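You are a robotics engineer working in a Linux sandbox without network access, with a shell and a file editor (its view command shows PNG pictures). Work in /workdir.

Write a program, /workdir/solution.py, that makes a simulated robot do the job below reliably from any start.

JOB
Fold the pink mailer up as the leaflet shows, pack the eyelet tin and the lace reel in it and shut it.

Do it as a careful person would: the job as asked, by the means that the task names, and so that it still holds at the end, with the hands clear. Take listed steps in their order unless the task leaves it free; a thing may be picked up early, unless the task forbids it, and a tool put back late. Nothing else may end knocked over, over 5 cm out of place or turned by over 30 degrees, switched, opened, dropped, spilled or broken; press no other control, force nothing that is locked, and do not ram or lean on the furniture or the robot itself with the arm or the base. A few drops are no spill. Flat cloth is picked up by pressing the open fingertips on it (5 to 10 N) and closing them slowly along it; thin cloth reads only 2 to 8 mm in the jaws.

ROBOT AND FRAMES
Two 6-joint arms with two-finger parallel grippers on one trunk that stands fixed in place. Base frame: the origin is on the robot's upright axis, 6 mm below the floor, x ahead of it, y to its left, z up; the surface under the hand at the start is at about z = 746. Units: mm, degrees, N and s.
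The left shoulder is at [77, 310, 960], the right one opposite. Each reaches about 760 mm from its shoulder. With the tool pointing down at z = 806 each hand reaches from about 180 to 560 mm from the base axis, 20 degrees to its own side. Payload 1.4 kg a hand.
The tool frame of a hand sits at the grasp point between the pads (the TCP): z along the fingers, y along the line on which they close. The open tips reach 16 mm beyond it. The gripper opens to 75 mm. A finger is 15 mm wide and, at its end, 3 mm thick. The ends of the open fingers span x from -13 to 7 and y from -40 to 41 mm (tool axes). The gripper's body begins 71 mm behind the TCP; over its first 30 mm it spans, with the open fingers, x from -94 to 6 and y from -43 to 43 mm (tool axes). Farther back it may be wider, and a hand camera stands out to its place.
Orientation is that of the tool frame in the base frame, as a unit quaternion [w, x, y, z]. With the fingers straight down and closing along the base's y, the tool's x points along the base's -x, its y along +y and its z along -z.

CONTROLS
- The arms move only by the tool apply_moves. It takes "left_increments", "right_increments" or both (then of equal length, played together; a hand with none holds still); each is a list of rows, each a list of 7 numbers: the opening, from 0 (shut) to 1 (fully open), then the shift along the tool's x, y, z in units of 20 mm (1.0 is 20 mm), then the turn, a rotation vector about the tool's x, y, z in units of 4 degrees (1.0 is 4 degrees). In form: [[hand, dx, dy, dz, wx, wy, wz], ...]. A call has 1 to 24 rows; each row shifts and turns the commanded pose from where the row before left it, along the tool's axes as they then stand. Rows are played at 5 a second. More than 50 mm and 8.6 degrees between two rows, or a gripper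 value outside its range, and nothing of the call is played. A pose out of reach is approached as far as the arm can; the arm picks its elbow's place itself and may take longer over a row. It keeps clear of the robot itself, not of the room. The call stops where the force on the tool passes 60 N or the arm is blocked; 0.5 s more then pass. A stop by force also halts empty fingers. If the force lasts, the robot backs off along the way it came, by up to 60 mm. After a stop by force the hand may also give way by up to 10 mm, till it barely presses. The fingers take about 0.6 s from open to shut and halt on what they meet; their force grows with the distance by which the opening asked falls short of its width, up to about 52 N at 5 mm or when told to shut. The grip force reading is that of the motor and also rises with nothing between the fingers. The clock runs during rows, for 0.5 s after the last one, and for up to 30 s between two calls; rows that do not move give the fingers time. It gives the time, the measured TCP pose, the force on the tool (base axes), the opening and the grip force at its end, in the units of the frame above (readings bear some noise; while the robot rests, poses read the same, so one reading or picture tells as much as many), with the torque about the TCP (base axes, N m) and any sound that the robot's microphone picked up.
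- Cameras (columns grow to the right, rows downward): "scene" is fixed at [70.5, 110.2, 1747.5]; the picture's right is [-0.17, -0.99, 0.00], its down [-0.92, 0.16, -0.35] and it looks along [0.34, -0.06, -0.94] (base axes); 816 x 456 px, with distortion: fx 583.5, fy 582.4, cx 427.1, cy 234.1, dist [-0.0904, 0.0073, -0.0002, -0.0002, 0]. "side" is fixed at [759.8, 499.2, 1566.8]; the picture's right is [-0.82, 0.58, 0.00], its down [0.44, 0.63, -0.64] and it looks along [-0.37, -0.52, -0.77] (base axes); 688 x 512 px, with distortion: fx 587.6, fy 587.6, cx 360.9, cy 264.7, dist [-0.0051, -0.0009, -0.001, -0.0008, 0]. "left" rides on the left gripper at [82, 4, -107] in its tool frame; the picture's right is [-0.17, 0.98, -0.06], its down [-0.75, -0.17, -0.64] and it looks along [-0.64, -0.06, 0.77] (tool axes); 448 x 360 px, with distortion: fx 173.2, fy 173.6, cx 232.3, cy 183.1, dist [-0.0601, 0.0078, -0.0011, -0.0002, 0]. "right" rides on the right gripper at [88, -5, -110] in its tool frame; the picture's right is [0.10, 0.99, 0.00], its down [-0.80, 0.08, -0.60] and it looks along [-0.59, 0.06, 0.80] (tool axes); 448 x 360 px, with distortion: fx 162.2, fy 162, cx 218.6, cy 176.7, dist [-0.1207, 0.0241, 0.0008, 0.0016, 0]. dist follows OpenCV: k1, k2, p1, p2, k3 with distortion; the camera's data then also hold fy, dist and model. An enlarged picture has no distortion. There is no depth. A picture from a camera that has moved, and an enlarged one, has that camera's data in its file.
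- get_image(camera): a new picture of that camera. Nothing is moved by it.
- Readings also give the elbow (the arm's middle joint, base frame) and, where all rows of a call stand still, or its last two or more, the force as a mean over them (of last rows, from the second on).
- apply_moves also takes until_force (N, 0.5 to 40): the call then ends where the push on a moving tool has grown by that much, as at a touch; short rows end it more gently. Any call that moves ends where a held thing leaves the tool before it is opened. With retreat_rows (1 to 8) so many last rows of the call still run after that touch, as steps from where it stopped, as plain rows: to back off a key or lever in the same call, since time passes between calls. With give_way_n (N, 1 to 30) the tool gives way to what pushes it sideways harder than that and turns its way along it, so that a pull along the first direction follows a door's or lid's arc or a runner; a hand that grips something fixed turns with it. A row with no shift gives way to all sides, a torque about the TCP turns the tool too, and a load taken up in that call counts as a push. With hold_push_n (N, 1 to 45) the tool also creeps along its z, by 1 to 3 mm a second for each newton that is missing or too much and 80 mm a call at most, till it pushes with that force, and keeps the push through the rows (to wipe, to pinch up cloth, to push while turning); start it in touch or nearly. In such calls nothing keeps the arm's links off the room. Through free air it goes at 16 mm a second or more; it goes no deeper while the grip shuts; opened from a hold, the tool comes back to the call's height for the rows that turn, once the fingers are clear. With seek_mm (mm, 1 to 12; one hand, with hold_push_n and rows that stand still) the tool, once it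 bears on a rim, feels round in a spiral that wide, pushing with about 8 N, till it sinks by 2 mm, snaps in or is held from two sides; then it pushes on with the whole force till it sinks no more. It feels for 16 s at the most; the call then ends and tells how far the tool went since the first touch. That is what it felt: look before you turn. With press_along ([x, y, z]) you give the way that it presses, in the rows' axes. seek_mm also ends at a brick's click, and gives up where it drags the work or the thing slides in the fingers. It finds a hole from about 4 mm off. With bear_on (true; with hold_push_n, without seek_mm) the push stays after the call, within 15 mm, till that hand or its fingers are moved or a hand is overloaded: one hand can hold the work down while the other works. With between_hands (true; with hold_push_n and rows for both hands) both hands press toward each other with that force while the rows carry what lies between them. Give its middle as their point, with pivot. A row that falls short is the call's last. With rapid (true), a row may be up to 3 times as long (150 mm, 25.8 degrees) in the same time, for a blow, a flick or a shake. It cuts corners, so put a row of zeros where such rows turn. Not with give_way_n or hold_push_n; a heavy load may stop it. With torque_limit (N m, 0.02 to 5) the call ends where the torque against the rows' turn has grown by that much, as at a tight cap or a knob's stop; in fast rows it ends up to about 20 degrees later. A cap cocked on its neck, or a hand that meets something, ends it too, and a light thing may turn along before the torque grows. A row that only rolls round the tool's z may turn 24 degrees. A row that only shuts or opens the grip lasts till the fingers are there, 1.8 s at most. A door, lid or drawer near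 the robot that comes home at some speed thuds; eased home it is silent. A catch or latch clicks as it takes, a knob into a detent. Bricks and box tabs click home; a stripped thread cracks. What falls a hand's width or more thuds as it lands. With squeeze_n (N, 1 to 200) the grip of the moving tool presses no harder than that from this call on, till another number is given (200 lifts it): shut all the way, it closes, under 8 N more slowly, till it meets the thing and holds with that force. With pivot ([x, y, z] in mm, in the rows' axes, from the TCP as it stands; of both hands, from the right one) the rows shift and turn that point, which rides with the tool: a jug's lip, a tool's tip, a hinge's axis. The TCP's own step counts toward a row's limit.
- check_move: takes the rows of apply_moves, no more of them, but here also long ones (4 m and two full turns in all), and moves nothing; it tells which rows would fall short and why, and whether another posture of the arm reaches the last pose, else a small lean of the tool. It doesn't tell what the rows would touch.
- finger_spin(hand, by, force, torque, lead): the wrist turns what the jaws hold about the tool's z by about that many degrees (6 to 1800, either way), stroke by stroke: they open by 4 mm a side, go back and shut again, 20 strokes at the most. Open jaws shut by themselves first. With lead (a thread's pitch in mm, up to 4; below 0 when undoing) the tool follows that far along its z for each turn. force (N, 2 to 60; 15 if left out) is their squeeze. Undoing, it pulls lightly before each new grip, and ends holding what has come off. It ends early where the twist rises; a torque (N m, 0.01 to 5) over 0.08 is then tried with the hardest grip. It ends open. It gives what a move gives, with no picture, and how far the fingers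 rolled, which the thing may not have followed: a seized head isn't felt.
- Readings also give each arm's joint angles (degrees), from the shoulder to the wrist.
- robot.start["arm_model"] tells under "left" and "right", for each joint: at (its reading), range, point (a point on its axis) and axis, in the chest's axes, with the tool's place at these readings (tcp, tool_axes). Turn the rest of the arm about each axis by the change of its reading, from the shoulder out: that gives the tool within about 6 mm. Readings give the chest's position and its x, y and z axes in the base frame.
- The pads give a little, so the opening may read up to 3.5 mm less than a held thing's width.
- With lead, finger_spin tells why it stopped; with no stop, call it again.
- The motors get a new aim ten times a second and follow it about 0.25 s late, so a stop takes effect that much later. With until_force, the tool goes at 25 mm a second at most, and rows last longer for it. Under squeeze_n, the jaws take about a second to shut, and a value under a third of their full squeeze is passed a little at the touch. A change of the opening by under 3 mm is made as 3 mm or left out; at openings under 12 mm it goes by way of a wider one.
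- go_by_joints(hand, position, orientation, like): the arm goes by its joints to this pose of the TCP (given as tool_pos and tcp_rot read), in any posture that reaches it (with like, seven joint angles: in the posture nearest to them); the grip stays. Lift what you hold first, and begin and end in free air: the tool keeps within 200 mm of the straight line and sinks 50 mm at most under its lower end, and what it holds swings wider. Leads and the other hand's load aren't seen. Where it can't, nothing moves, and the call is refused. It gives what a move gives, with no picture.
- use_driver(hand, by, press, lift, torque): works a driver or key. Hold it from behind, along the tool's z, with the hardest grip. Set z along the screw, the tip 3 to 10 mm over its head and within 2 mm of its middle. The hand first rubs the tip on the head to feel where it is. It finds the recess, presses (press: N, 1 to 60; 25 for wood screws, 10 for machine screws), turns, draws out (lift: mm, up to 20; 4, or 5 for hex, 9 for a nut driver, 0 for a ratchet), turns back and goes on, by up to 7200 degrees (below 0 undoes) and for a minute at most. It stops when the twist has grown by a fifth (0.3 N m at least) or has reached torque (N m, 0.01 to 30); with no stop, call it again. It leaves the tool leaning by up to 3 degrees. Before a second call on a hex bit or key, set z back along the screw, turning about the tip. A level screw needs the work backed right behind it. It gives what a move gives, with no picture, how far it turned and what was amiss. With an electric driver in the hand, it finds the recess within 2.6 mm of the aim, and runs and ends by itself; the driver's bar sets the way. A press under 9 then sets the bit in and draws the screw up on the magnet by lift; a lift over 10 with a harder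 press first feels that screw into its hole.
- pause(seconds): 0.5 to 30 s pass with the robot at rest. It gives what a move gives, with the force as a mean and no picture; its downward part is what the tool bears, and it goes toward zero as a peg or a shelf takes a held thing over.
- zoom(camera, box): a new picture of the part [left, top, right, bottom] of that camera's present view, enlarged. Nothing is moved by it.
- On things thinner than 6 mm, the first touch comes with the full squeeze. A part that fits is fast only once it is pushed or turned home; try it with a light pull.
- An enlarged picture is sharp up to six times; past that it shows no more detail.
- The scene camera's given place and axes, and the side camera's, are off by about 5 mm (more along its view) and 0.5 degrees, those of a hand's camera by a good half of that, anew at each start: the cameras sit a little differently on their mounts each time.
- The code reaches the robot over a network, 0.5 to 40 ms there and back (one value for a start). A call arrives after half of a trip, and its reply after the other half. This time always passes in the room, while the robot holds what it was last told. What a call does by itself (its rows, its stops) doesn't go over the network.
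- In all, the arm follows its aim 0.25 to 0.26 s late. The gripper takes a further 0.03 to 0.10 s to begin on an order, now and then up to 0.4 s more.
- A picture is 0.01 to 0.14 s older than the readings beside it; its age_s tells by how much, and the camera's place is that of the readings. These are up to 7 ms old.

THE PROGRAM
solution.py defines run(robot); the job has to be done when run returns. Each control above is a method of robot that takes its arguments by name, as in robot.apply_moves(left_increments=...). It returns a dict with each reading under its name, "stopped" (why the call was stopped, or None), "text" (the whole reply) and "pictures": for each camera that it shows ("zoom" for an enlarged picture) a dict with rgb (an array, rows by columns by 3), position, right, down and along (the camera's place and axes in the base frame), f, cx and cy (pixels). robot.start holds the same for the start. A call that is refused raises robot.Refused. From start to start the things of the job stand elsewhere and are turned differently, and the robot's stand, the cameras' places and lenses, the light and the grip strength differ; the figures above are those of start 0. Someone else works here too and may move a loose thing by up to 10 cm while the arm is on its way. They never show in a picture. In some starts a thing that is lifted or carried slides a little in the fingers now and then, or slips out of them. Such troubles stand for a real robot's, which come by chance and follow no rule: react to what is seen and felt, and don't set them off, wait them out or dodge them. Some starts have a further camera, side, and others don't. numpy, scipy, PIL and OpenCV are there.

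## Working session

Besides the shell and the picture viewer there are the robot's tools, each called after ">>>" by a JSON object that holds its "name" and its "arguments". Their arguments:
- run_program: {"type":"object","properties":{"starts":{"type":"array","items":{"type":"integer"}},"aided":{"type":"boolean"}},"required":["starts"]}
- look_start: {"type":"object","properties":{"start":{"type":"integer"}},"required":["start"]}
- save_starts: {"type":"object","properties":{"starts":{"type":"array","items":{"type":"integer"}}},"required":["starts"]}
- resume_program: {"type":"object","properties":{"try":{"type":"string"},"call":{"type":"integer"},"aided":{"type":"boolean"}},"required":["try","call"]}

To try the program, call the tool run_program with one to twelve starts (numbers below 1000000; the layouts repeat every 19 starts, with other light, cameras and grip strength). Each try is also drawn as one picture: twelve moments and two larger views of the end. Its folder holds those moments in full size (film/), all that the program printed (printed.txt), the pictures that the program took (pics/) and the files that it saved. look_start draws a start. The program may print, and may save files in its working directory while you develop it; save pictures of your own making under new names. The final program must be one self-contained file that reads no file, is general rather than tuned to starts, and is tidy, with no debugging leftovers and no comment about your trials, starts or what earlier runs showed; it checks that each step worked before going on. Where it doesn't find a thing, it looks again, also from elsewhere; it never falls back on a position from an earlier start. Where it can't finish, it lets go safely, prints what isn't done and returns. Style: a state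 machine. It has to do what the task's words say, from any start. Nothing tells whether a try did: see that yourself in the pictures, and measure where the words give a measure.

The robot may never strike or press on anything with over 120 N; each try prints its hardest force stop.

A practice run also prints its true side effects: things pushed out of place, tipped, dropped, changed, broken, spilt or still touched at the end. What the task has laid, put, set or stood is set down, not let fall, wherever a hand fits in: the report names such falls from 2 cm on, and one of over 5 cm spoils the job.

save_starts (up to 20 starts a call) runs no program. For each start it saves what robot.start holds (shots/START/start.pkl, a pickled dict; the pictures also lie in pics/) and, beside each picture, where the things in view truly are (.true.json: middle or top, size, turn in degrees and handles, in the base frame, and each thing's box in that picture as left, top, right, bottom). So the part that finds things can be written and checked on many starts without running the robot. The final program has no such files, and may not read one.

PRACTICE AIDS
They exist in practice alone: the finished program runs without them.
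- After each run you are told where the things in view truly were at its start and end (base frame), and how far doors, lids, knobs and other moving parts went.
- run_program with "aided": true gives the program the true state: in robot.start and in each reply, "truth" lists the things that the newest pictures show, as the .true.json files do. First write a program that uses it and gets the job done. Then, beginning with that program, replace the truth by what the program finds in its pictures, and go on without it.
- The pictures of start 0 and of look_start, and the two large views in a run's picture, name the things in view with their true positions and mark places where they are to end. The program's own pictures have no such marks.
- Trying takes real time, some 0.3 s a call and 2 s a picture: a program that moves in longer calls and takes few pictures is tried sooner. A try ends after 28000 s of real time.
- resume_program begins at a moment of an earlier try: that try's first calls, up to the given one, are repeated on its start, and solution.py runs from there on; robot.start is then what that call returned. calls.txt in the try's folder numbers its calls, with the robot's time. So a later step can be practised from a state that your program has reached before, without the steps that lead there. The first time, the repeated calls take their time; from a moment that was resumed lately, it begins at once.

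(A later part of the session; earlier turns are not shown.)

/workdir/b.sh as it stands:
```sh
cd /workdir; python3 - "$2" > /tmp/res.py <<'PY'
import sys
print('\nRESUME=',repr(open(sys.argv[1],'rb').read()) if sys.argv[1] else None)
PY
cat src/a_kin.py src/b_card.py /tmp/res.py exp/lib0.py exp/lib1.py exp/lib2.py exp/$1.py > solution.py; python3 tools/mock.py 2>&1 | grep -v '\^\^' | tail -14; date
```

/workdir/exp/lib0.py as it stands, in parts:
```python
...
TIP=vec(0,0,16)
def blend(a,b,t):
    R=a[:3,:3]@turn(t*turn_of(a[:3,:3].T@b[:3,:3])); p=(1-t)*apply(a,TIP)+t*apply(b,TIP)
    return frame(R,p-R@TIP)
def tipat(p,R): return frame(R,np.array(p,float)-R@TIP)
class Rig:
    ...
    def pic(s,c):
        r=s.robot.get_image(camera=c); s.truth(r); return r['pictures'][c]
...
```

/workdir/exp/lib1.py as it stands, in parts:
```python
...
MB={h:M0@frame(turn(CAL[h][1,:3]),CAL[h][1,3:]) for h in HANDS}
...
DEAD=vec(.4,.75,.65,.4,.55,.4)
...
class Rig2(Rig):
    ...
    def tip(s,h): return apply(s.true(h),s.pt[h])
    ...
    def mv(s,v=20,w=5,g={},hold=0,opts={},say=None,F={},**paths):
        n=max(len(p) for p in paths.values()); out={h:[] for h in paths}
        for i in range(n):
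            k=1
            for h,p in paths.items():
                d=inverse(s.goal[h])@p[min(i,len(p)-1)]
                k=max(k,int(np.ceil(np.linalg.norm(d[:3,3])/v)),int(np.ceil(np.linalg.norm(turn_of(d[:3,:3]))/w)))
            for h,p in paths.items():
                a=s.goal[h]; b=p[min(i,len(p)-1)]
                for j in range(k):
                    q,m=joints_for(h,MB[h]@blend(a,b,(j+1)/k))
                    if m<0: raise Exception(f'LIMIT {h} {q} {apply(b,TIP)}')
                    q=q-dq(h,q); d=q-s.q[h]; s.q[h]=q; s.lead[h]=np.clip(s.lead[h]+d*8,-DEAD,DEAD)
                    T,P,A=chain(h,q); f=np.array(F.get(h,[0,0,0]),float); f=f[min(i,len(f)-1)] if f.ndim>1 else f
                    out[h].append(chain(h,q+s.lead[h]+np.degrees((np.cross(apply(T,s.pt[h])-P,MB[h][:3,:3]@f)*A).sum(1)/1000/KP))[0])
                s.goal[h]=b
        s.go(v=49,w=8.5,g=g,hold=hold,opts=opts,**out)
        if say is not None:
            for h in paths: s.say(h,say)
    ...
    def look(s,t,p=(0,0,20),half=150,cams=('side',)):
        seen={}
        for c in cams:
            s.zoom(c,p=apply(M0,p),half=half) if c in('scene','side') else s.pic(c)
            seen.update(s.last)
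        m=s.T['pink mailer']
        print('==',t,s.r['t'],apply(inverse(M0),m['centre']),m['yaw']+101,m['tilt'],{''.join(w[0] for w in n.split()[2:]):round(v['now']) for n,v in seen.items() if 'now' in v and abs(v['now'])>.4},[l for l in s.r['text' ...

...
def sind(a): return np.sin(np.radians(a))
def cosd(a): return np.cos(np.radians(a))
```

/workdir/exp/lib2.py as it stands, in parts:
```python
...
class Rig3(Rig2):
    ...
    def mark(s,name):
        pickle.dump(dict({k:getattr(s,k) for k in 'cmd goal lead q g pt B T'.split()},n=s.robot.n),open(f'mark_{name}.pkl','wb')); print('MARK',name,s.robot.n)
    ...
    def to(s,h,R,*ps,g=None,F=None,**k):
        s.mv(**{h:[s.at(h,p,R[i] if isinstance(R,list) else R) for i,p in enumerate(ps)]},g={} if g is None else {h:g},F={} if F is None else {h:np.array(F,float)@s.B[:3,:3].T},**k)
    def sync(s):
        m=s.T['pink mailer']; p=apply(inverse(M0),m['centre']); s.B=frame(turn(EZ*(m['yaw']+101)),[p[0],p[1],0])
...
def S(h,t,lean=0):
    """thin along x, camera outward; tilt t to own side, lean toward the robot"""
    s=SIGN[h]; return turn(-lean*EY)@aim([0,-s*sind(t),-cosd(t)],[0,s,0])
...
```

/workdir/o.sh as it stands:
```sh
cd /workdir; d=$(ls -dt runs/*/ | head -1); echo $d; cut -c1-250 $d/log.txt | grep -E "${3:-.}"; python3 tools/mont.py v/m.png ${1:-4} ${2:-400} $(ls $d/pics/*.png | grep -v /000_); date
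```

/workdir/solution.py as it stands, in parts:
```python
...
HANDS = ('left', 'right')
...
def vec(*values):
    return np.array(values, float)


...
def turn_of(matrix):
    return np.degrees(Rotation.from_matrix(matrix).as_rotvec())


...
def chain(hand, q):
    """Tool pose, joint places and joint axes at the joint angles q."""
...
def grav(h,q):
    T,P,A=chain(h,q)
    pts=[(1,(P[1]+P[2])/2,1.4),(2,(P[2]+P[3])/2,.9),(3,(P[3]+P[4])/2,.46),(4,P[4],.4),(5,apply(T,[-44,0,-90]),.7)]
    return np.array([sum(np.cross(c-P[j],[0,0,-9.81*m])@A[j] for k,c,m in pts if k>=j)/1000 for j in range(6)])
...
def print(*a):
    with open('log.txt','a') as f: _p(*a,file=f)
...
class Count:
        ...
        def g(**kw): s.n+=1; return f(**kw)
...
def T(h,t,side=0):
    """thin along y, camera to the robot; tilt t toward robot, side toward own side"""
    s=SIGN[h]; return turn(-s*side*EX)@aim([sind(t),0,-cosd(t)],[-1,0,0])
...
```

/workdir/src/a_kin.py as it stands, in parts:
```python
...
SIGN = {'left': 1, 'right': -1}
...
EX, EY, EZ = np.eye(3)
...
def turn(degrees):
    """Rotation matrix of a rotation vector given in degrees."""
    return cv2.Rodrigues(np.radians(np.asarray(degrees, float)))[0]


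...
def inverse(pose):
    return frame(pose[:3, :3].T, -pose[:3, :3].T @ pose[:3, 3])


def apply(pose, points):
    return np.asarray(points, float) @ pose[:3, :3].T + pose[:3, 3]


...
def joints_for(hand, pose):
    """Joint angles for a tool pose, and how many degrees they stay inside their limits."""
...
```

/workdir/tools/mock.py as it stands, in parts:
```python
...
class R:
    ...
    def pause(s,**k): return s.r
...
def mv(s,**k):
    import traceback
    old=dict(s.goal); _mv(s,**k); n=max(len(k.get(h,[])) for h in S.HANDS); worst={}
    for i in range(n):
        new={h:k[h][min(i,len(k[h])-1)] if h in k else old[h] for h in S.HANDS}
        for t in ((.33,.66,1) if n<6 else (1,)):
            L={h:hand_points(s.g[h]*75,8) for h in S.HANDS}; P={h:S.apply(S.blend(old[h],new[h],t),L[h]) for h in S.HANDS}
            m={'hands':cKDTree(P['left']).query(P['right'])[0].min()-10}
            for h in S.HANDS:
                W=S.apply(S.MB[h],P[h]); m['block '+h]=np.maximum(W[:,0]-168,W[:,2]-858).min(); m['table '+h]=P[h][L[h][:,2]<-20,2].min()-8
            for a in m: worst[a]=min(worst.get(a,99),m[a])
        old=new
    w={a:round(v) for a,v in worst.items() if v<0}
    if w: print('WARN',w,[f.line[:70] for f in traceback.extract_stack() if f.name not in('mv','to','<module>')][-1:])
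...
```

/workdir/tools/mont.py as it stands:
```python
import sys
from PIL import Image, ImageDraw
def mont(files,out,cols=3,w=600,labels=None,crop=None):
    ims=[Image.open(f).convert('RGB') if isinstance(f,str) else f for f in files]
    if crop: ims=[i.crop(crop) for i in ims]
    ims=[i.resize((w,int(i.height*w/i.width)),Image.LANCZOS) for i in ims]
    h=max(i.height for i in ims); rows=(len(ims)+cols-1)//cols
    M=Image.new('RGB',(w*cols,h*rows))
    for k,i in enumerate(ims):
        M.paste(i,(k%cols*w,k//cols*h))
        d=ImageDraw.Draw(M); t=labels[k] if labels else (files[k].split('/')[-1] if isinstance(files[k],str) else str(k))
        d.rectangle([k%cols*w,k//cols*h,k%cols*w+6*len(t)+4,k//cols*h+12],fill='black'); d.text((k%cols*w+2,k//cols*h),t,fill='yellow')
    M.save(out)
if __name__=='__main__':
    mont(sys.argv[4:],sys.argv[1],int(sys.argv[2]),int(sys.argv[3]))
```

```bash
cd /workdir; cat > tools/t8.py <<'EOF'
import sys,pickle,glob; sys.path.insert(0,'/workdir')
from solution import grav,np,HANDS
np.set_printoptions(precision=2)
for f in sorted(glob.glob('runs/020_*/fr.pkl')):
    D=pickle.load(open(f,'rb'))
    for h in HANDS:
        d=[x for x in D if x[0]==h]; E=np.array([x[2]-x[3] for x in d]); Sg=np.array([x[4] for x in d]); g=np.array([grav(h,x[3]) for x in d]); J=np.array([x[1] for x in d])
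        C=[];R=[]
        for j in range(6):
            A=np.c_[Sg[:,j],Sg[:,j]*abs(g[:,j]),g[:,j]]; c=np.linalg.solve(A.T@A+1e-3*np.eye(3),A.T@E[:,j]); C.append(c); R.append(E[:,j]-A@c)
        C=np.array(C);R=np.array(R).T
        print(f[9:16],h,'a',C[:,0],'b',C[:,1],'g',C[:,2],'rms',R.std(0))
    print('   by kind',[(R*Sg)[J==k].mean(0) for k in range(4)],abs(g).max(0))
EOF
python3 tools/t8.py
```

```text
start0/ left a [0.24 0.1  0.96 0.41 0.45 0.46] b [ 0.    0.07 -0.09  0.    0.31  0.  ] g [ 0.   -0.05  0.02 -0.1  -0.04 -0.  ] rms [0.1  0.14 0.23 0.29 0.16 0.17]
start0/ right a [ 0.22  0.05 -0.46  0.48  0.47  0.3 ] b [ 0.    0.08  0.19 -0.05  0.27  0.  ] g [ 0.   -0.03  0.02  0.01 -0.53  0.  ] rms [0.15 0.23 0.34 0.27 0.18 0.22]
   by kind [array([ 0.04,  0.01, -0.08,  0.08,  0.02,  0.05]), array([ 0.13,  0.09,  0.14, -0.23, -0.07, -0.03]), array([-0.09, -0.05, -0.02,  0.09,  0.04, -0.02]), array([-0.09, -0.05, -0.04,  0.06,  0.01, -0.  ])] [ 0.   11.19  5.46  0.99  0.38  0.  ]
start10 left a [0.23 0.63 0.8  0.61 0.58 0.39] b [ 0.    0.01 -0.07 -0.26 -0.51  0.  ] g [ 0.   -0.02  0.   -0.36  0.58  0.  ] rms [0.1  0.21 0.25 0.32 0.2  0.15]
start10 right a [ 0.24  0.14 -1.98  0.46  0.45  0.37] b [ 0.    0.07  0.51 -0.09  0.86  0.  ] g [ 0.   -0.01 -0.01  0.07 -0.68 -0.  ] rms [0.14 0.27 0.28 0.25 0.21 0.15]
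   by kind [array([ 0.01,  0.05, -0.06,  0.13,  0.08, -0.08]), array([ 0.04,  0.02, -0.11, -0.16, -0.08, -0.  ]), array([-0.02, -0.01,  0.07,  0.03,  0.  ,  0.05]), array([-0.03, -0.06,  0.1 , -0.  ,  0.  ,  0.03])] [ 0.   11.21  5.46  0.99  0.38  0.  ]
start3/ left a [0.26 0.38 2.06 0.42 0.36 0.41] b [ 0.    0.05 -0.33  0.09  0.35  0.  ] g [ 0.   -0.04 -0.01 -0.   -0.14  0.  ] rms [0.23 0.26 0.46 0.36 0.15 0.23]
start3/ right a [ 0.22  0.26 -1.66  0.42  0.39  0.3 ] b [ 0.    0.04  0.41  0.06  0.54 -0.  ] g [ 0.    0.02 -0.04 -0.08 -0.46  0.  ] rms [0.18 0.3  0.33 0.3  0.14 0.21]
   by kind [array([ 0.04,  0.05, -0.03,  0.03,  0.06,  0.08]), array([ 0.11, -0.08,  0.21,  0.  , -0.09, -0.01]), array([-0.08,  0.02, -0.08, -0.01,  0.03, -0.03]), array([-0.08,  0.01, -0.11, -0.02, -0.  , -0.04])] [ 0.   11.18  5.47  0.99  0.38  0.  ]
```

```bash
cd /workdir; python3 - <<'EOF'
import sys,pickle,glob; sys.path.insert(0,'/workdir')
from solution import grav,np,HANDS,chain
np.set_printoptions(precision=2)
D=pickle.load(open('runs/020_start3/fr.pkl','rb'))
for x in [x for x in D if x[0]=='left'][:28]:
    print(x[1],''.join('+' if s>0 else '-' for s in x[4]),(x[2]-x[3])*x[4],x[3].round() if x[1]==0 else '')
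EOF
```

```text
0 --++-+ [0.27 1.07 0.74 0.27 0.54 0.46] [  8.  22. 129.  -9.  45.  25.]
1 ++--+- [0.3  0.43 0.34 0.55 0.12 0.34] 
2 --++-+ [0.22 0.98 0.67 0.15 0.47 0.66] 
3 --++-+ [0.26 0.95 0.48 0.32 0.53 0.38] 
0 +---++ [0.17 1.38 0.17 0.32 0.55 0.26] [ 25.  33.  92.  23.  86. -73.]
1 -+++-- [0.52 0.52 0.27 0.35 0.56 0.93] 
2 +---++ [ 0.05  1.47 -0.67  0.94  0.18  0.23] 
3 +---++ [ 0.06  1.54 -0.84  1.02  0.21  0.33] 
0 +++-+- [ 0.76  0.24  0.89  1.21  0.51 -0.04] [  4.  16. 125.  36.  54. -13.]
1 ---+-+ [0.58 0.49 0.66 0.54 0.71 0.15] 
2 +++-+- [ 0.07  0.96 -0.28  0.07  0.37  0.63] 
3 +++-+- [ 0.07  0.97 -0.27  0.09  0.37  0.63] 
0 -++-++ [0.31 0.25 0.67 0.41 0.52 0.38] [ 26.  12. 127.  19.  97.  -3.]
1 +--+-- [0.41 0.54 1.21 0.95 0.38 0.66] 
2 -++-++ [0.5  0.67 0.6  0.92 0.36 0.21] 
3 -++-++ [0.5  0.73 0.51 0.77 0.31 0.11] 
0 ++++-- [ 0.68  0.03  1.08 -0.    0.15 -0.18] [ 36.  26. 105.  49.  77. -62.]
1 ----++ [0.03 1.03 0.56 0.18 0.64 0.59] 
2 ++++-- [0.24 0.45 0.35 0.58 0.25 0.54] 
3 ++++-- [0.19 0.47 0.34 0.57 0.25 0.58] 
0 ++--+- [0.49 0.36 0.48 0.37 0.56 0.51] [ 17.  24. 104.  26.  81. -14.]
1 --++-+ [0.33 1.14 0.6  0.44 0.3  0.47] 
2 ++--+- [ 0.09  0.48  1.29 -0.36  0.19  0.71] 
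3 ++--+- [ 0.09  0.32  0.9  -0.25  0.2   0.69] 
0 -+-+++ [0.13 0.17 1.12 1.24 0.44 0.49] [ 10.  14. 130.  12.  64.  30.]
1 +-+--- [0.26 1.12 0.82 0.68 0.52 0.73] 
2 -+-+++ [0.28 0.31 0.51 0.57 0.38 0.33] 
3 -+-+++ [0.28 0.32 0.55 0.61 0.35 0.22] 
```

```bash
cd /workdir && python3 - <<'EOF'
import sys,pickle,glob; sys.path.insert(0,'/workdir')
from solution import grav,np,HANDS,chain,vec,turn_of
np.set_printoptions(precision=1)
for f in sorted(glob.glob('runs/020_*/fr.pkl')):
  D=pickle.load(open(f,'rb')); o=[]
  for i,x in enumerate(sorted(D,key=lambda x:x[0])):
    h=x[0]; g=abs(grav(h,x[3])); d=vec(.23,.23,.23,.42,.45,.38)+.055*g
    a=chain(h,x[2]-d*x[4])[0]; b=chain(h,x[3])[0]; o.append(np.r_[(b-a)[:3,3],turn_of(b[:3,:3]@a[:3,:3].T)])
    if '3/' in f and i<20: print(x[1],o[-1],x[5])
  print(np.mean(o,0),np.std(o,0))
EOF
```

```text
[-0.2  0.8 -1.3 -0.   0.3 -0. ] [1.  0.6 1.2 0.2 0.2 0.2]
[-0.7 -0.  -0.6 -0.1  0.2 -0.2] [0.9 0.7 1.  0.2 0.2 0.1]
0 [ 0.3 -0.1 -1.9  0.1  0.3 -0. ] [1.0, -1.6, -1.9]
1 [ 1.   1.  -1.5  0.3  0.1  0.3] [-0.2, -0.1, 0.5]
2 [-0.2  0.3 -1.8  0.2  0.2 -0.1] [5.8, -0.6, -2.3]
3 [-0.9  0.1 -2.2  0.1  0.4  0. ] [2.9, -0.7, -1.9]
0 [ 1.  -1.4 -2.8 -0.1  0.2 -0. ] [-0.7, 1.0, -1.1]
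1 [-3.3 -1.  -3.4  0.2  0.7  0.3] [-3.9, 0.6, 0.6]
2 [ 2.9 -2.3  0.5  0.1 -0.1  0.1] [6.3, -1.7, -1.6]
3 [ 3.4 -2.5  0.8  0.1 -0.1 -0. ] [2.4, 0.7, -1.0]
0 [0.3 2.6 0.2 0.  0.4 0.2] [-0.3, 0.2, 1.8]
1 [-1.3 -1.2 -0.7  0.2  0.1 -0.2] [1.8, -0.6, -1.5]
2 [-2.9 -0.4 -0.8  0.1  0.1  0. ] [-2.1, 0.2, 2.4]
3 [-2.9 -0.4 -0.7  0.1  0.1  0. ] [0.5, 0.4, 1.3]
0 [ 0.4 -0.9 -1.  -0.   0.1 -0.1] [-0.9, -0.4, 0.2]
1 [-1.8  1.7 -2.8 -0.1  0.2  0.4] [-1.6, 2.7, -2.2]
2 [-1.4 -0.9  0.6  0.1  0.2 -0.1] [-1.2, 0.3, 1.1]
3 [-1.3 -0.9  0.6  0.1  0.1  0. ] [-0.4, 0.0, 2.0]
0 [ 2.   1.  -1.3 -0.   0.4 -0.1] [2.4, -0.9, 1.5]
1 [ 0.7  0.6 -2.4 -0.1  0.2 -0. ] [1.8, -2.7, -1.3]
2 [-0.9 -0.1 -1.7 -0.   0.3  0.2] [-1.5, 1.4, 0.4]
3 [-1.1 -0.3 -1.6 -0.   0.3  0.2] [0.7, -0.1, 0.4]
[-0.8 -0.  -0.9 -0.   0.2  0. ] [1.6 1.2 1.4 0.1 0.2 0.2]
```

```bash
cd /workdir && python3 - <<'EOF'
s=open('exp/lib1.py').read()
s=s.replace("s.lead[h]=np.clip(s.lead[h]+d*8,-DEAD,DEAD)","dd=vec(.23,.23,.23,.42,.45,.38)+.055*abs(grav(h,q)); s.lead[h]=np.clip(s.lead[h]+d*8,-dd,dd)")
s=s.replace("q+s.lead[h]+","q+s.lead[h]-vec(0,.015,.015,0,0,0)*grav(h,q)+")
open('exp/lib1.py','w').write(s)
EOF
cat >> exp/lib2.py <<'EOF'
def hold(G,h,R,x,y,f=14,g=.4,z=1.5,up=25):
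    G.pt[h]=vec(6.5,0,16); G.to(h,R,[x,y,up],[x,y,z+8],g=g); G.to(h,R,[x,y,z+4],[x,y,z+1],*[[x,y,z]]*4,F=[[0,0,0]]*2+[[0,0,-f*k] for k in (.1,.3,.6,1)])
def lift(G,h,name,c,way,L,R,top=35,f=5,roll=.6,res=1.2):
    """c: point on the crease, way: direction of panel"""
    c=vec(*c,0); way=vec(*way,0); ax=np.cross(way,EZ); G.pt[h]=vec(6.5,-3*np.sign(R[:,1]@way),16); e=c+L*way
    G.to(h,R,e+8*way+20*EZ,e+8*way+5*EZ,g=0); G.to(h,R,e+5*way-1.5*EZ,e+3*way-1.5*EZ,e-way-1.5*EZ,e-2*way-1.5*EZ,e-2*way-1.5*EZ,v=2,F=[-EZ,-EZ,-EZ-way,-2*EZ-f*way],say='push')
    now=0; a=0; extra=0
    for k in range(8):
        an=np.linspace(a,min(now+18,top+3),4)[1:]; a=an[-1]
        G.to(h,[turn(ax*roll*min(b,35))@R for b in an],*[c+turn(ax*b)@((L-2)*way-1.5*EZ) for b in an],v=9,F=[turn(ax*b)@(-f*way+(res+extra)*EZ) for b in an])
        d=apply(inverse(G.B),G.tip(h))-c; now=np.degrees(np.arctan2(d[2]+1,d@way)); extra+=.1*(a-now); G.pic(h)
        print(' lift %.0f %.0f r %.1f true'%(a,now,np.hypot(d[2],d@way)),G.last.get('pink mailer '+name,{}).get('now'))
        if now>top-3: break
    G.to(h,turn(ax*roll*min(a,35))@R,*[c+turn(ax*now)@(k*way) for k in (L,L+3,L+15)])
EOF
cat > exp/e8.py <<'EOF'
def run(robot):
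    G=Rig3(robot); l,r='left','right'
    L=lambda t,c=('right',):G.look(t,(60,-40,30),130,c)
    RL=turn(-25*EZ)@T(l,35); RR=T(r,35,0)
    G.mv(left=[tipat([167,35,100],RL)],right=[tipat([167,-132,100],RR)],g=dict(left=0,right=0))
    hold(G,l,RL,167,30); L('start',('scene',)); G.sync()
    x=167
    lift(G,r,'right lid wing',(x,-67),(0,-1),52.5,RR); L('rel')
    G.release(l,f=14); RL=S(l,35); hold(G,l,RL,-20,40,g=.5); L('held',('scene',)); G.sync(); G.mark('wing')
    if G.T['pink mailer right lid wing']['now']<5 and hasattr(robot,'finger_spin'): return
    G.pt[r]=TIP
    RR=T(r,10,45); G.to(r,RR,[x,-135,30],[x,-132,3]); G.to(r,RR,[x,-112,2],v=3,say='under'); L('under')
    W=lambda a,rad,y:[49+rad*cosd(a)+6*sind(a),y,rad*sind(a)-3*cosd(a)]
    K=[(6,118,-108,48),(12,118,-103,55),(20,115,-96,65),(28,112,-88,75),(35,105,-70,80),(45,90,-58,80)]
    G.to(r,[T(r,5,k[3]) for k in K],*[W(*k[:3]) for k in K],v=6,say='raise'); L('raise')
    K=[(60,72,-58,78),(75,56,-60,70),(85,54,-60,65)]
    G.to(r,[T(r,0,k[3]) for k in K],*[W(*k[:3]) for k in K],v=6,say='raise',F=[[-2*sind(k[0]),0,2*cosd(k[0])] for k in K]); L('raise',('right','left'))
    G.mark('raised')
    G.to(r,T(r,0,60),W(60,54,-60),W(30,54,-60)); G.release(l,f=14); hold(G,l,RL,0,160,g=.8); L('held',('scene','left')); G.sync()
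    RR=T(r,0,55)
    for wait in (0,15,30):
        an=range(40 if not wait else 70,181,10)
        G.to(r,RR,*[W(a,54,-50) for a in an],v=9,say='fold',F=[[-3*sind(a),0,4*cosd(a)] for a in an]); L('fold',('scene','left'))
        if wait: G.r=G.robot.pause(seconds=wait)
        G.to(r,RR,*[W(a,54,-50) for a in range(180,59,-20)],v=15); L('rel',('left',))
    G.mark('back')
EOF
sh b.sh e8
```

```text
mock ok 26
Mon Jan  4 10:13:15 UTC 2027
```

>>> {"name": "run_program", "arguments": {"starts": [0], "aided": true}}

```text
start 0: the program ran to its end; ended at 24 s after 17 calls; force stops 0; side effects: mailer right front ear is still touched; mailer lid is still touched; picture: runs/021_start0/film.png
truly, at the start (base frame, mm): pink mailer middle [334.0, -16.0, 748.0], turned -101.0 degrees; eyelet tin middle [511.0, 215.0, 754.0], turned -42.0 degrees; pink mailer inside top [338.0, -17.0, 749.0], turned -101.0 degrees; lace reel middle [435.0, -224.0, 755.0], turned 5.0 degrees; spacer strip middle [227.0, 436.0, 759.0], turned 12.0 degrees; board rest middle [239.0, 494.0, 752.0], turned -6.0 degrees; spacer strip middle [240.0, 534.0, 759.0], turned -12.0 degrees; spacer strip middle [237.0, 389.0, 759.0], turned 12.0 degrees; pink mailer right inner wall middle [301.0, -189.0, 748.0], turned to -0.0 degrees (shut 90.0, open 0.0); pink mailer right wall top middle [307.0, -157.0, 748.0], turned to -0.0 degrees (shut 90.0, open 0.0); spacer strip middle [178.0, 485.0, 755.0], turned -26.0 degrees; pink mailer right back ear middle [393.0, -126.0, 748.0], turned to 0.0 degrees (shut 90.0, open 0.0); pink mailer right outer wall middle [314.0, -124.0, 748.0], turned to -0.0 degrees (shut 90.0, open 0.0); book back board middle [359.0, 513.0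, 769.0], turned -78.0 degrees; spacer strip middle [197.0, 577.0, 756.0], turned 12.0 degrees; pink mailer right lid wing middle [472.0, -134.0, 748.0], turned to 0.0 degrees (shut 90.0, open 0.0)
truly, at the end (base frame, mm): pink mailer middle [214.0, 37.0, 748.0], turned -109.0 degrees; eyelet tin middle [511.0, 215.0, 754.0], turned -42.0 degrees; pink mailer inside top [218.0, 35.0, 749.0], turned -109.0 degrees; lace reel middle [435.0, -224.0, 755.0], turned 5.0 degrees; pink mailer lid middle [363.0, -14.0, 748.0], turned to 0.1 degrees (shut 90.0, open 0.0); pink mailer back wall middle [289.0, 11.0, 748.0], turned to -0.0 degrees (shut 90.0, open 0.0); pink mailer left lid wing middle [391.0, 70.0, 748.0], turned to 0.1 degrees (shut 90.0, open 0.0); pink mailer tuck flap middle [433.0, -38.0, 748.0], turned to 0.1 degrees (shut 90.0, open 0.0); pink mailer left back ear middle [319.0, 103.0, 748.0], turned to 0.1 degrees (shut 90.0, open 0.0); pink mailer right lid wing middle [334.0, -98.0, 748.0], turned to 0.1 degrees (shut 90.0, open 0.0); pink mailer right back ear middle [257.0, -80.0, 748.0], turned to 0.1 degrees (shut 90.0, open 0.0); pink mailer left outer wall middle [249.0, 140.0, 748.0], turned to -0.0 degrees (shut 90.0, open 0.0); pink mailer left wall top middle [260.0, 172.0, 748.0], turned to 0.0 degrees (shut 90.0, open 0.0); pink mailer right outer wall middle [179.0, -67.0, 748.0], turned to -0.0 degrees (shut 90.0, open 0.0); pink mailer left inner wall middle [270.0, 203.0, 748.0], turned to 0.0 degrees (shut 90.0, open 0.0); pink mailer right wall top middle [168.0, -99.0, 748.0], turned to 0.0 degrees (shut 90.0, open 0.0)
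truly, parts that move: pink mailer right inner wall turns from 90 (shut) to 0 (open) degrees: -0 at the start, -0 to -0 on the way, -0 at the end; pink mailer right wall top turns from 90 (shut) to 0 (open) degrees: -0 at the start, -0 to -0 on the way, 0 at the end; pink mailer right back ear turns from 90 (shut) to 0 (open) degrees: 0 at the start, 0 to 0.1 on the way, 0.1 at the end; pink mailer right outer wall turns from 90 (shut) to 0 (open) degrees: -0 at the start, -0 to -0 on the way, -0 at the end; pink mailer right lid wing turns from 90 (shut) to 0 (open) degrees: 0 at the start, 0 to 0.1 on the way, 0.1 at the end; pink mailer left lid wing turns from 90 (shut) to 0 (open) degrees: 0 at the start, 0 to 0.1 on the way, 0.1 at the end; pink mailer left back ear turns from 90 (shut) to 0 (open) degrees: 0 at the start, 0 to 0.1 on the way, 0.1 at the end; pink mailer lid turns from 90 (shut) to 0 (open) degrees: -0 at the start, -0 to 0.1 on the way, 0.1 at the end
```

```bash
cd /workdir && sh o.sh 6 280
```

```text
runs/021_start0/
== start 10.0 [-0.  0.  0.] 0.0 0 {} 
push r goal [ 167.  -117.5   -1.5] tip [ 164.9 -116.7   -0.8] F [-3.1 -7.4  2.9] w 0.0
 lift 18 23 r 40.6 true 0.0
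TEXT ['the right forearm leant on something, up to 11 N']
 lift 38 54 r 40.5 true 0.1
TEXT ['the right forearm leant on something, up to 12 N']
== rel 17.5 [9.7 8.  0. ] 2.0 0 {} 
TEXT ['left hand out of reach, approached as far as the arm can: row 3 (row 3: the arm would meet the other arm; short by 19.0 mm and 3.0 degrees)', 'the left forearm leant on something, up to 5 N']
TEXT ['the left forearm leant on something, up to 7 N']
== held 23.9 [-127.9   29.1    0. ] -8.0 0 {} 
MARK wing 17
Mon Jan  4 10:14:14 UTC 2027
```

View /workdir/v/m.png

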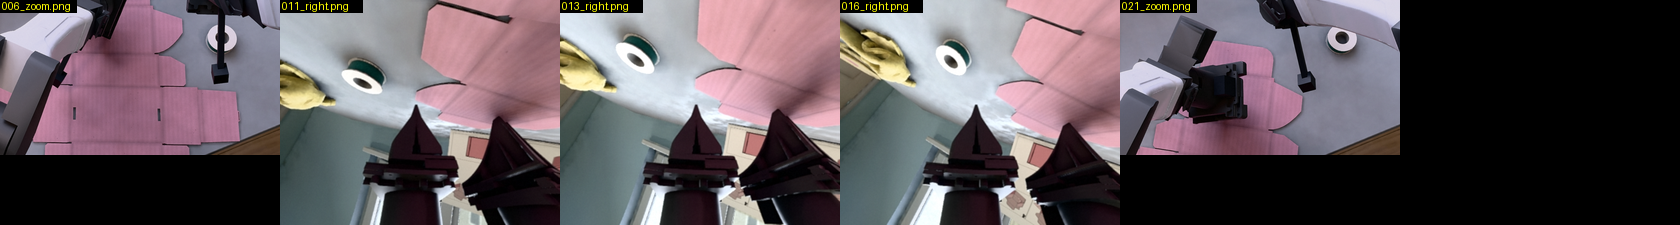

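```bash
cd /workdir && cat > tools/t9.py <<'EOF'
import sys,pickle,re; sys.path.insert(0,'/workdir/src')
from a_kin import *
np.set_printoptions(precision=1,suppress=True,linewidth=200)
D=[d for d in pickle.load(open('/workdir/runs/015_start0/chk.pkl','rb')) if d['kind']=='arms']
def balls(h,p):
    q=joints_for(h,p)[0]; T,P,A=chain(h,q)
    return np.array([P[3]+(P[2]-P[3])*.3,P[3],P[4],apply(p,[-44,0,-120]),apply(p,[-44,0,-76]),apply(p,[85,0,-115])]),A
for d in D:
    m=re.findall(r"(\w+) hand would[^\n]*?\(row (\d+): the arm would meet the other arm; short by ([\d.]+) mm",d['text'])
    d['n']=min([int(k[1]) for k in m]+[24])
free=np.full((6,6),999.)
for d in D:
    for i in range(d['n']-1):
        a,b=[balls(h,d['ps'][h][i])[0] for h in HANDS]; e=np.linalg.norm(a[:,None]-b,axis=-1); free=np.minimum(free,np.minimum(e,e.T))
print(free)
o=[]
for d in D:
    if d['n']<24:
        (a,A),(b,B)=[balls(h,d['ps'][h][d['n']-1]) for h in HANDS]; e=np.linalg.norm(a[:,None]-b,axis=-1); k=np.unravel_index((e-free).argmin(),e.shape); o.append((tuple(sorted(map(int,k))),round(e[k])))
print(sorted(o))
EOF
python3 tools/t9.py; python3 tools/mont.py v/m.png 2 700 runs/021_start0/film/0[57]*.png
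```

```text
[[ 36.3  19.4  79.3 105.7 128.3 109.6]
 [ 19.4  25.8  16.1  53.6  90.7  58.5]
 [ 79.3  16.1  23.1  13.   23.4  20.5]
 [105.7  53.6  13.   16.5   3.8  21. ]
 [128.3  90.7  23.4   3.8  10.5  14.4]
 [109.6  58.5  20.5  21.   14.4   6.2]]
[((0, 2), 141), ((0, 3), 159), ((0, 4), 171), ((1, 4), 104), ((1, 4), 112), ((1, 4), 132), ((1, 4), 136), ((1, 4), 138), ((1, 4), 142), ((1, 4), 144), ((1, 4), 147), ((1, 4), 148), ((1, 4), 162), ((1, 4), 173), ((1, 5), 89), ((1, 5), 132), ((2, 5), 64), ((3, 5), 22), ((3, 5), 35), ((3, 5), 51), ((3, 5), 72), ((3, 5), 87), ((3, 5), 87), ((4, 4), 11), ((4, 4), 18), ((4, 4), 28), ((4, 4), 33), ((4, 4), 39), ((4, 4), 40), ((4, 4), 42), ((4, 4), 43), ((4, 4), 43), ((4, 4), 43), ((4, 4), 43), ((4, 4), 44), ((4, 4), 44), ((4, 4), 45), ((4, 4), 46), ((4, 4), 49), ((4, 4), 49), ((4, 4), 51), ((4, 4), 51), ((4, 4), 57), ((4, 4), 60), ((4, 4), 67), ((4, 4), 68), ((4, 4), 69), ((4, 4), 70), ((4, 4), 73), ((4, 4), 74), ((4, 4), 75), ((4, 4), 75), ((4, 4), 76), ((4, 4), 78), ((4, 4), 79), ((4, 4), 80), ((4, 4), 84), ((4, 4), 84), ((4, 4), 92), ((4, 4), 97), ((4, 4), 97), ((4, 4), 105), ((4, 5), 51), ((4, 5), 81), ((5, 5), 45), ((5, 5), 53), ((5, 5), 56), ((5, 5), 60)]
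```

View /workdir/v/m.png

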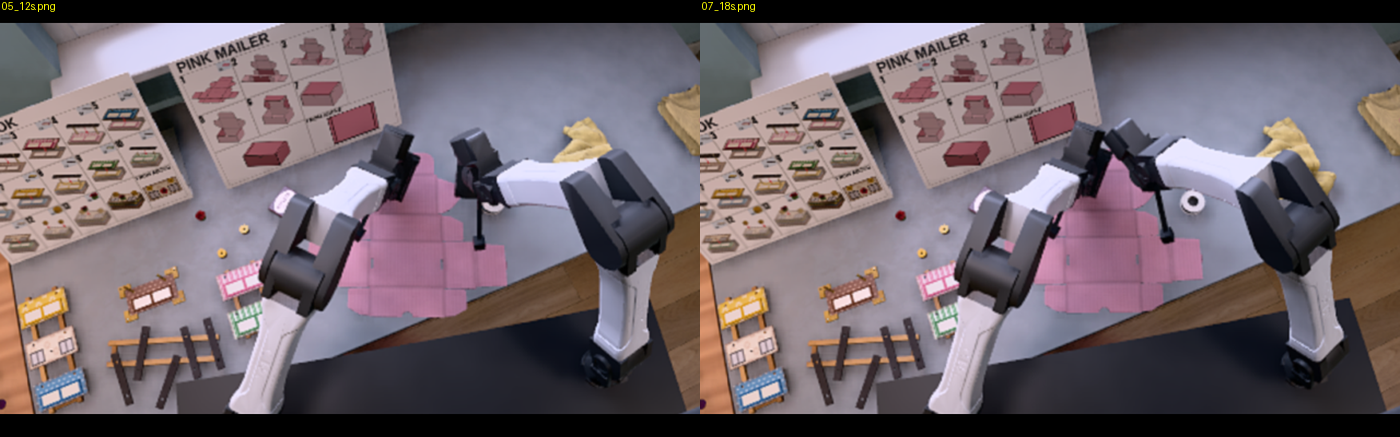

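```bash
cd /workdir && cat >> src/a_kin.py <<'EOF'


CHEST_FRONT, CHEST_TOP = 150, 835
HAND_BALLS = np.array([(0, 0, 10, 7), (-10, 0, -10, 17), (-22, 0, -35, 28), (-44, 0, -112, 30), (-44, 0, -140, 30),
                       (85, 0, -115, 21), (50, 0, -125, 12), (15, 0, -125, 12)]
                      + [(x, y, -72, 26) for x in (-14, -72) for y in (-21, 21)], float)


def arm_balls(hand, q):
    """Middles and radii of balls that cover the hand, the wrist motors and the forearm."""
    pose, places, axes = chain(hand, q)
    out = SIGN[hand] * axes[4]
    arm = [places[4], places[4] + 40 * out, places[4] + 75 * out, places[3],
           *(places[3] + k * (places[2] - places[3]) for k in (0.2, 0.4, 0.6))]
    return np.vstack([apply(pose, HAND_BALLS[:, :3]), arm]), np.r_[HAND_BALLS[:, 3], 36, 38, 38, 42, 32, 32, 32]


def chest_gap(balls):
    middles, radii = balls
    beyond = middles[:, [0, 2]] - (CHEST_FRONT, CHEST_TOP)
    plate = np.linalg.norm(np.maximum(beyond, 0), axis=1) + np.minimum(beyond.max(1), 0)
    post = np.hypot(middles[:, 0] - 60, abs(middles[:, 1]) - 300) - 50 + np.maximum(middles[:, 2] - 1000, 0)
    return (np.minimum(plate, post) - radii).min()


def arm_gap(one, other):
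    return (np.linalg.norm(one[0][:, None] - other[0], axis=2) - one[1][:, None] - other[1]).min()
EOF
python3 - <<'EOF'
s=open('tools/mock.py').read()
s=s.replace("m={'hands':cKDTree(P['left']).query(P['right'])[0].min()-10}","m={'hands':S.arm_gap(*[S.arm_balls(h,S.joints_for(h,S.MB[h]@S.blend(old[h],new[h],t))[0]) for h in S.HANDS])-12}")
open('tools/mock.py','w').write(s)
s=open('exp/lib2.py').read()
s=s.replace("G.to(h,R,e+5*way-1.5*EZ,e+3*way-1.5*EZ,e-way-1.5*EZ,e-2*way-1.5*EZ,e-2*way-1.5*EZ,v=2,F=[-EZ,-EZ,-EZ-way,-2*EZ-f*way],say='push')",
"G.to(h,R,e+5*way-2.5*EZ,e+4*way-2.5*EZ,v=2,F=[-EZ,-6*EZ],say='down'); G.to(h,R,e+3*way-3*EZ,e-way-3*EZ,*[e-2*way-3*EZ]*3,v=2,F=[-2.5*EZ,-2.5*EZ-2*way,-3*EZ-(f+2)*way,-5*EZ-(f+2)*way,-3*EZ-f*way],say='push')")
open('exp/lib2.py','w').write(s)
s=open('exp/e8.py').read()
s=s.replace("turn(-25*EZ)@T(l,35)","turn(-50*EZ)@T(l,38)")
open('exp/e8.py','w').write(s)
EOF
sh b.sh e8
```

```text
mock ok 27
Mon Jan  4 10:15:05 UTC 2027
```

>>> {"name": "run_program", "arguments": {"starts": [0], "aided": true}}

```text
start 0: the program ran to its end; ended at 25 s after 18 calls; force stops 0; side effects: mailer is still touched; picture: runs/022_start0/film.png
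truly, at the start (base frame, mm): pink mailer middle [334.0, -16.0, 748.0], turned -101.0 degrees; eyelet tin middle [511.0, 215.0, 754.0], turned -42.0 degrees; pink mailer inside top [338.0, -17.0, 749.0], turned -101.0 degrees; lace reel middle [435.0, -224.0, 755.0], turned 5.0 degrees; spacer strip middle [227.0, 436.0, 759.0], turned 12.0 degrees; board rest middle [239.0, 494.0, 752.0], turned -6.0 degrees; spacer strip middle [240.0, 534.0, 759.0], turned -12.0 degrees; spacer strip middle [237.0, 389.0, 759.0], turned 12.0 degrees; pink mailer right inner wall middle [301.0, -189.0, 748.0], turned to -0.0 degrees (shut 90.0, open 0.0); pink mailer right wall top middle [307.0, -157.0, 748.0], turned to -0.0 degrees (shut 90.0, open 0.0); spacer strip middle [178.0, 485.0, 755.0], turned -26.0 degrees; pink mailer right back ear middle [393.0, -126.0, 748.0], turned to 0.0 degrees (shut 90.0, open 0.0); pink mailer right outer wall middle [314.0, -124.0, 748.0], turned to -0.0 degrees (shut 90.0, open 0.0); book back board middle [359.0, 513.0, 769.0], turned -78.0 degrees; spacer strip middle [197.0, 577.0, 756.0], turned 12.0 degrees; pink mailer right lid wing middle [472.0, -134.0, 748.0], turned to 0.0 degrees (shut 90.0, open 0.0)
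truly, at the end (base frame, mm): pink mailer middle [336.0, -17.0, 748.0], turned -100.0 degrees; eyelet tin middle [511.0, 215.0, 754.0], turned -42.0 degrees; pink mailer inside top [339.0, -17.0, 749.0], turned -100.0 degrees; lace reel middle [435.0, -224.0, 755.0], turned 5.0 degrees; pink mailer left outer wall middle [355.0, 91.0, 748.0], turned to 0.0 degrees (shut 90.0, open 0.0); pink mailer front wall middle [258.0, -2.0, 748.0], turned to 0.0 degrees (shut 90.0, open 0.0); pink mailer left front ear middle [276.0, 92.0, 748.0], turned to 0.0 degrees (shut 90.0, open 0.0); pink mailer right lid wing middle [474.0, -133.0, 748.0], turned to 0.0 degrees (shut 90.0, open 0.0); pink mailer left wall top middle [361.0, 124.0, 748.0], turned to -0.0 degrees (shut 90.0, open 0.0); pink mailer left back ear middle [430.0, 64.0, 748.0], turned to 0.0 degrees (shut 90.0, open 0.0); pink mailer back wall middle [414.0, -31.0, 748.0], turned to -0.0 degrees (shut 90.0, open 0.0); pink mailer right back ear middle [395.0, -125.0, 748.0], turned to 0.0 degrees (shut 90.0, open 0.0); pink mailer lid middle [490.0, -45.0, 748.0], turned to 0.0 degrees (shut 90.0, open 0.0); pink mailer left inner wall middle [367.0, 156.0, 748.0], turned to -0.0 degrees (shut 90.0, open 0.0); pink mailer tuck flap middle [563.0, -58.0, 748.0], turned to 0.0 degrees (shut 90.0, open 0.0); pink mailer right front ear middle [241.0, -97.0, 748.0], turned to 0.0 degrees (shut 90.0, open 0.0)
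truly, parts that move: pink mailer right inner wall turns from 90 (shut) to 0 (open) degrees: -0 at the start, -0 to -0 on the way, -0 at the end; pink mailer right wall top turns from 90 (shut) to 0 (open) degrees: -0 at the start, -0 to -0 on the way, -0 at the end; pink mailer right back ear turns from 90 (shut) to 0 (open) degrees: 0 at the start, 0 to 0 on the way, 0 at the end; pink mailer right outer wall turns from 90 (shut) to 0 (open) degrees: -0 at the start, -0 to -0 on the way, 0 at the end; pink mailer right lid wing turns from 90 (shut) to 0 (open) degrees: 0 at the start, 0 to 14 on the way, 0 at the end; pink mailer left lid wing turns from 90 (shut) to 0 (open) degrees: 0 at the start, 0 to 0 on the way, 0 at the end; pink mailer left back ear turns from 90 (shut) to 0 (open) degrees: 0 at the start, 0 to 0 on the way, 0 at the end; pink mailer lid turns from 90 (shut) to 0 (open) degrees: -0 at the start, -0 to -0 on the way, 0 at the end
```

```bash
cd /workdir && sh o.sh 6 280
```

```text
runs/022_start0/
== start 9.9 [-0.  0.  0.] 0.0 0 {} 
down r goal [ 167.  -123.5   -2.5] tip [ 164.  -127.4   -2.4] F [-3.5 -2.5  7. ] w 0.0
push r goal [ 167.  -117.5   -3. ] tip [ 165.7 -115.1   -1.2] F [-3.7 -7.5  3.8] w 0.0
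 lift 18 15 r 47.9 true 14.0
 lift 33 71 r 27.2 true 0.0
== rel 18.9 [2.  0.4 0. ] 0.0 0 {} 
TEXT ['the left forearm leant on something, up to 5 N']
== held 25.2 [ 2.2 -0.6  0. ] 1.0 0 {} 
MARK wing 18
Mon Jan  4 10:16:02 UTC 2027
```

View /workdir/v/m.png

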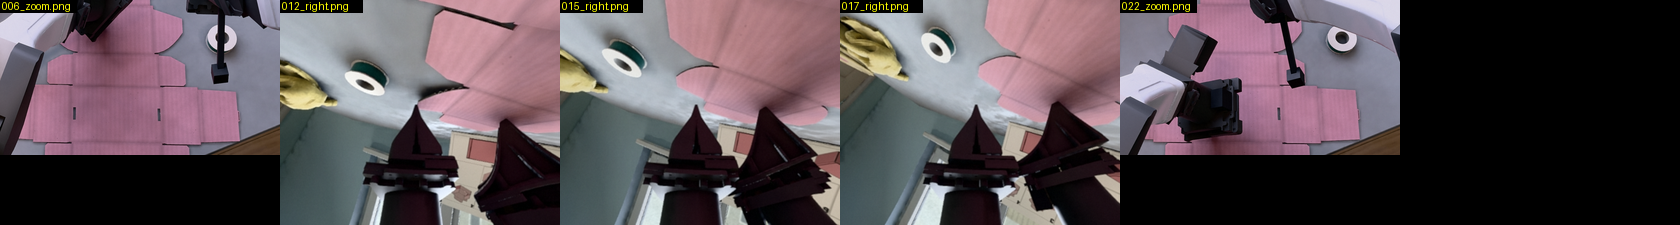

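```bash
cd /workdir; python3 - <<'EOF'
s=open('exp/lib2.py').read()
s=s.replace("G.pt[h]=vec(6.5,-3*np.sign","G.pt[h]=vec(.7,-3*np.sign")
s=s.replace("G.to(h,turn(ax*roll*min(a,35))@R,*[c+turn(ax*now)@(k*way) for k in (L,L+3,L+15)])","G.to(h,[turn(ax*roll*min(a,35))@R]*3+[R],*[c+turn(ax*min(now,top+5))@(k*way) for k in (L,L+3,L+12,L+20)])")
open('exp/lib2.py','w').write(s)
s=open('exp/e8.py').read()
a=s.index("    RL=turn"); b=s.index("    G.mark('raised')")
s=s[:a]+"""    RL=S(l,38); RR=T(r,0,0)
    G.mv(left=[tipat([80,45,100],RL)],right=[tipat([76,-132,100],RR)],g=dict(left=0,right=0))
    hold(G,l,RL,80,40); L('start',('scene',)); G.sync()
    x=78
    lift(G,r,'right back ear',(x,-75),(0,-1),45,RR,roll=.5); L('rel')
    G.release(l,f=14); hold(G,l,RL,-20,40,g=.5); L('held',('scene','right')); G.sync(); G.mark('ear')
    if G.T['pink mailer right back ear']['now']<5 and hasattr(robot,'finger_spin'): return
    G.pt[r]=TIP
    RR=T(r,0,45); G.to(r,RR,[x,-135,30],[x,-132,3]); G.to(r,RR,[x,-114,1],v=3,say='under'); L('under')
    G.to(r,[T(r,0,t) for t in (45,50,55,55,55,55)],[x,-108,8],[x,-102,14],[x+2,-97,16],[x+8,-90,10],[x+14,-84,4],[x+16,-82,2],v=4,say='root',F=[0,1.5,0]); L('root')
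    W=lambda a,rad,y:[49+rad*cosd(a)+6*sind(a),y,rad*sind(a)-3*cosd(a)]
    K=[(12,45,-80,58),(20,45,-78,64),(28,45,-75,70)]
    G.to(r,[T(r,0,k[3]) for k in K],*[W(*k[:3]) for k in K],v=6,say='raise',F=[0,1.5,1.5]); L('raise')
    K=[(35,46,-68,75),(45,48,-62,75)]
    G.to(r,[T(r,0,k[3]) for k in K],*[W(*k[:3]) for k in K],v=6,say='raise',F=[-1,2,1.5]); L('raise')
    K=[(60,50,-58,75),(75,52,-58,70),(85,54,-58,65)]
    G.to(r,[T(r,0,k[3]) for k in K],*[W(*k[:3]) for k in K],v=6,say='raise',F=[[-2*sind(k[0]),0,2*cosd(k[0])] for k in K]); L('raise',('right','left'))
"""+s[b:]
open('exp/e8.py','w').write(s)
EOF
sh b.sh e8
```

```text
WARN {'table right': -1} ["G.to(r,[T(r,0,k[3]) for k in K],*[W(*k[:3]) for k in K],v=6,say='raise"]
WARN {'table right': -3} ["G.to(r,[T(r,0,k[3]) for k in K],*[W(*k[:3]) for k in K],v=6,say='raise"]
mock ok 29
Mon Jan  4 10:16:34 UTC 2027
```

>>> {"name": "run_program", "arguments": {"starts": [0], "aided": true}}

```text
start 0: the program ran to its end; ended at 120 s after 55 calls; force stops 0; side effects: mailer left inner is still touched; picture: runs/023_start0/film.png
truly, at the start (base frame, mm): pink mailer middle [334.0, -16.0, 748.0], turned -101.0 degrees; eyelet tin middle [511.0, 215.0, 754.0], turned -42.0 degrees; pink mailer inside top [338.0, -17.0, 749.0], turned -101.0 degrees; lace reel middle [435.0, -224.0, 755.0], turned 5.0 degrees; spacer strip middle [227.0, 436.0, 759.0], turned 12.0 degrees; board rest middle [239.0, 494.0, 752.0], turned -6.0 degrees; spacer strip middle [240.0, 534.0, 759.0], turned -12.0 degrees; spacer strip middle [237.0, 389.0, 759.0], turned 12.0 degrees; pink mailer right inner wall middle [301.0, -189.0, 748.0], turned to -0.0 degrees (shut 90.0, open 0.0); pink mailer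 right wall top middle [307.0, -157.0, 748.0], turned to -0.0 degrees (shut 90.0, open 0.0); spacer strip middle [178.0, 485.0, 755.0], turned -26.0 degrees; pink mailer right back ear middle [393.0, -126.0, 748.0], turned to 0.0 degrees (shut 90.0, open 0.0); pink mailer right outer wall middle [314.0, -124.0, 748.0], turned to -0.0 degrees (shut 90.0, open 0.0); book back board middle [359.0, 513.0, 769.0], turned -78.0 degrees; spacer strip middle [197.0, 577.0, 756.0], turned 12.0 degrees; pink mailer right lid wing middle [472.0, -134.0, 748.0], turned to 0.0 degrees (shut 90.0, open 0.0)
truly, at the end (base frame, mm): pink mailer middle [339.0, -15.0, 748.0], turned -98.0 degrees; eyelet tin middle [511.0, 215.0, 754.0], turned -42.0 degrees; pink mailer inside top [343.0, -16.0, 749.0], turned -98.0 degrees; lace reel middle [438.0, -220.0, 755.0], turned 6.0 degrees; pink mailer left inner wall middle [363.0, 159.0, 748.0], turned to 0.3 degrees (shut 90.0, open 0.0); pink mailer left wall top middle [359.0, 126.0, 748.0], turned to -0.2 degrees (shut 90.0, open 0.0); pink mailer right back ear middle [405.0, -113.0, 765.0], turned to 53.8 degrees (shut 90.0, open 0.0); pink mailer left outer wall middle [354.0, 93.0, 748.0], turned to -0.0 degrees (shut 90.0, open 0.0); pink mailer back wall middle [418.0, -26.0, 748.0], turned to -0.0 degrees (shut 90.0, open 0.0); pink mailer right lid wing middle [483.0, -125.0, 748.0], turned to 0.0 degrees (shut 90.0, open 0.0); pink mailer left back ear middle [430.0, 69.0, 748.0], turned to 0.0 degrees (shut 90.0, open 0.0); pink mailer right outer wall middle [325.0, -123.0, 748.0], turned to 0.1 degrees (shut 90.0, open 0.0); pink mailer left front ear middle [275.0, 91.0, 748.0], turned to 0.7 degrees (shut 90.0,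 open 0.0); pink mailer lid middle [495.0, -37.0, 748.0], turned to 0.0 degrees (shut 90.0, open 0.0); pink mailer right wall top middle [320.0, -157.0, 748.0], turned to 0.0 degrees (shut 90.0, open 0.0); pink mailer right inner wall middle [316.0, -190.0, 748.0], turned to 0.0 degrees (shut 90.0, open 0.0)
truly, parts that move: pink mailer right inner wall turns from 90 (shut) to 0 (open) degrees: -0 at the start, -0 to -0 on the way, 0 at the end; pink mailer right wall top turns from 90 (shut) to 0 (open) degrees: -0 at the start, -0 to -0 on the way, 0 at the end; pink mailer right back ear turns from 90 (shut) to 0 (open) degrees: 0 at the start, 0 to 104.9 on the way, 53.8 at the end; pink mailer right outer wall turns from 90 (shut) to 0 (open) degrees: -0 at the start, -0 to 0.2 on the way, 0.1 at the end; pink mailer right lid wing turns from 90 (shut) to 0 (open) degrees: 0 at the start, 0 to 0 on the way, 0 at the end; pink mailer left back ear turns from 90 (shut) to 0 (open) degrees: 0 at the start, 0 to 0 on the way, 0 at the end; pink mailer back wall turns from 90 (shut) to 0 (open) degrees: -0 at the start, -0 to 0.9 on the way, -0 at the end; pink mailer left outer wall turns from 90 (shut) to 0 (open) degrees: -0 at the start, -0 to 0.8 on the way, -0 at the end
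```

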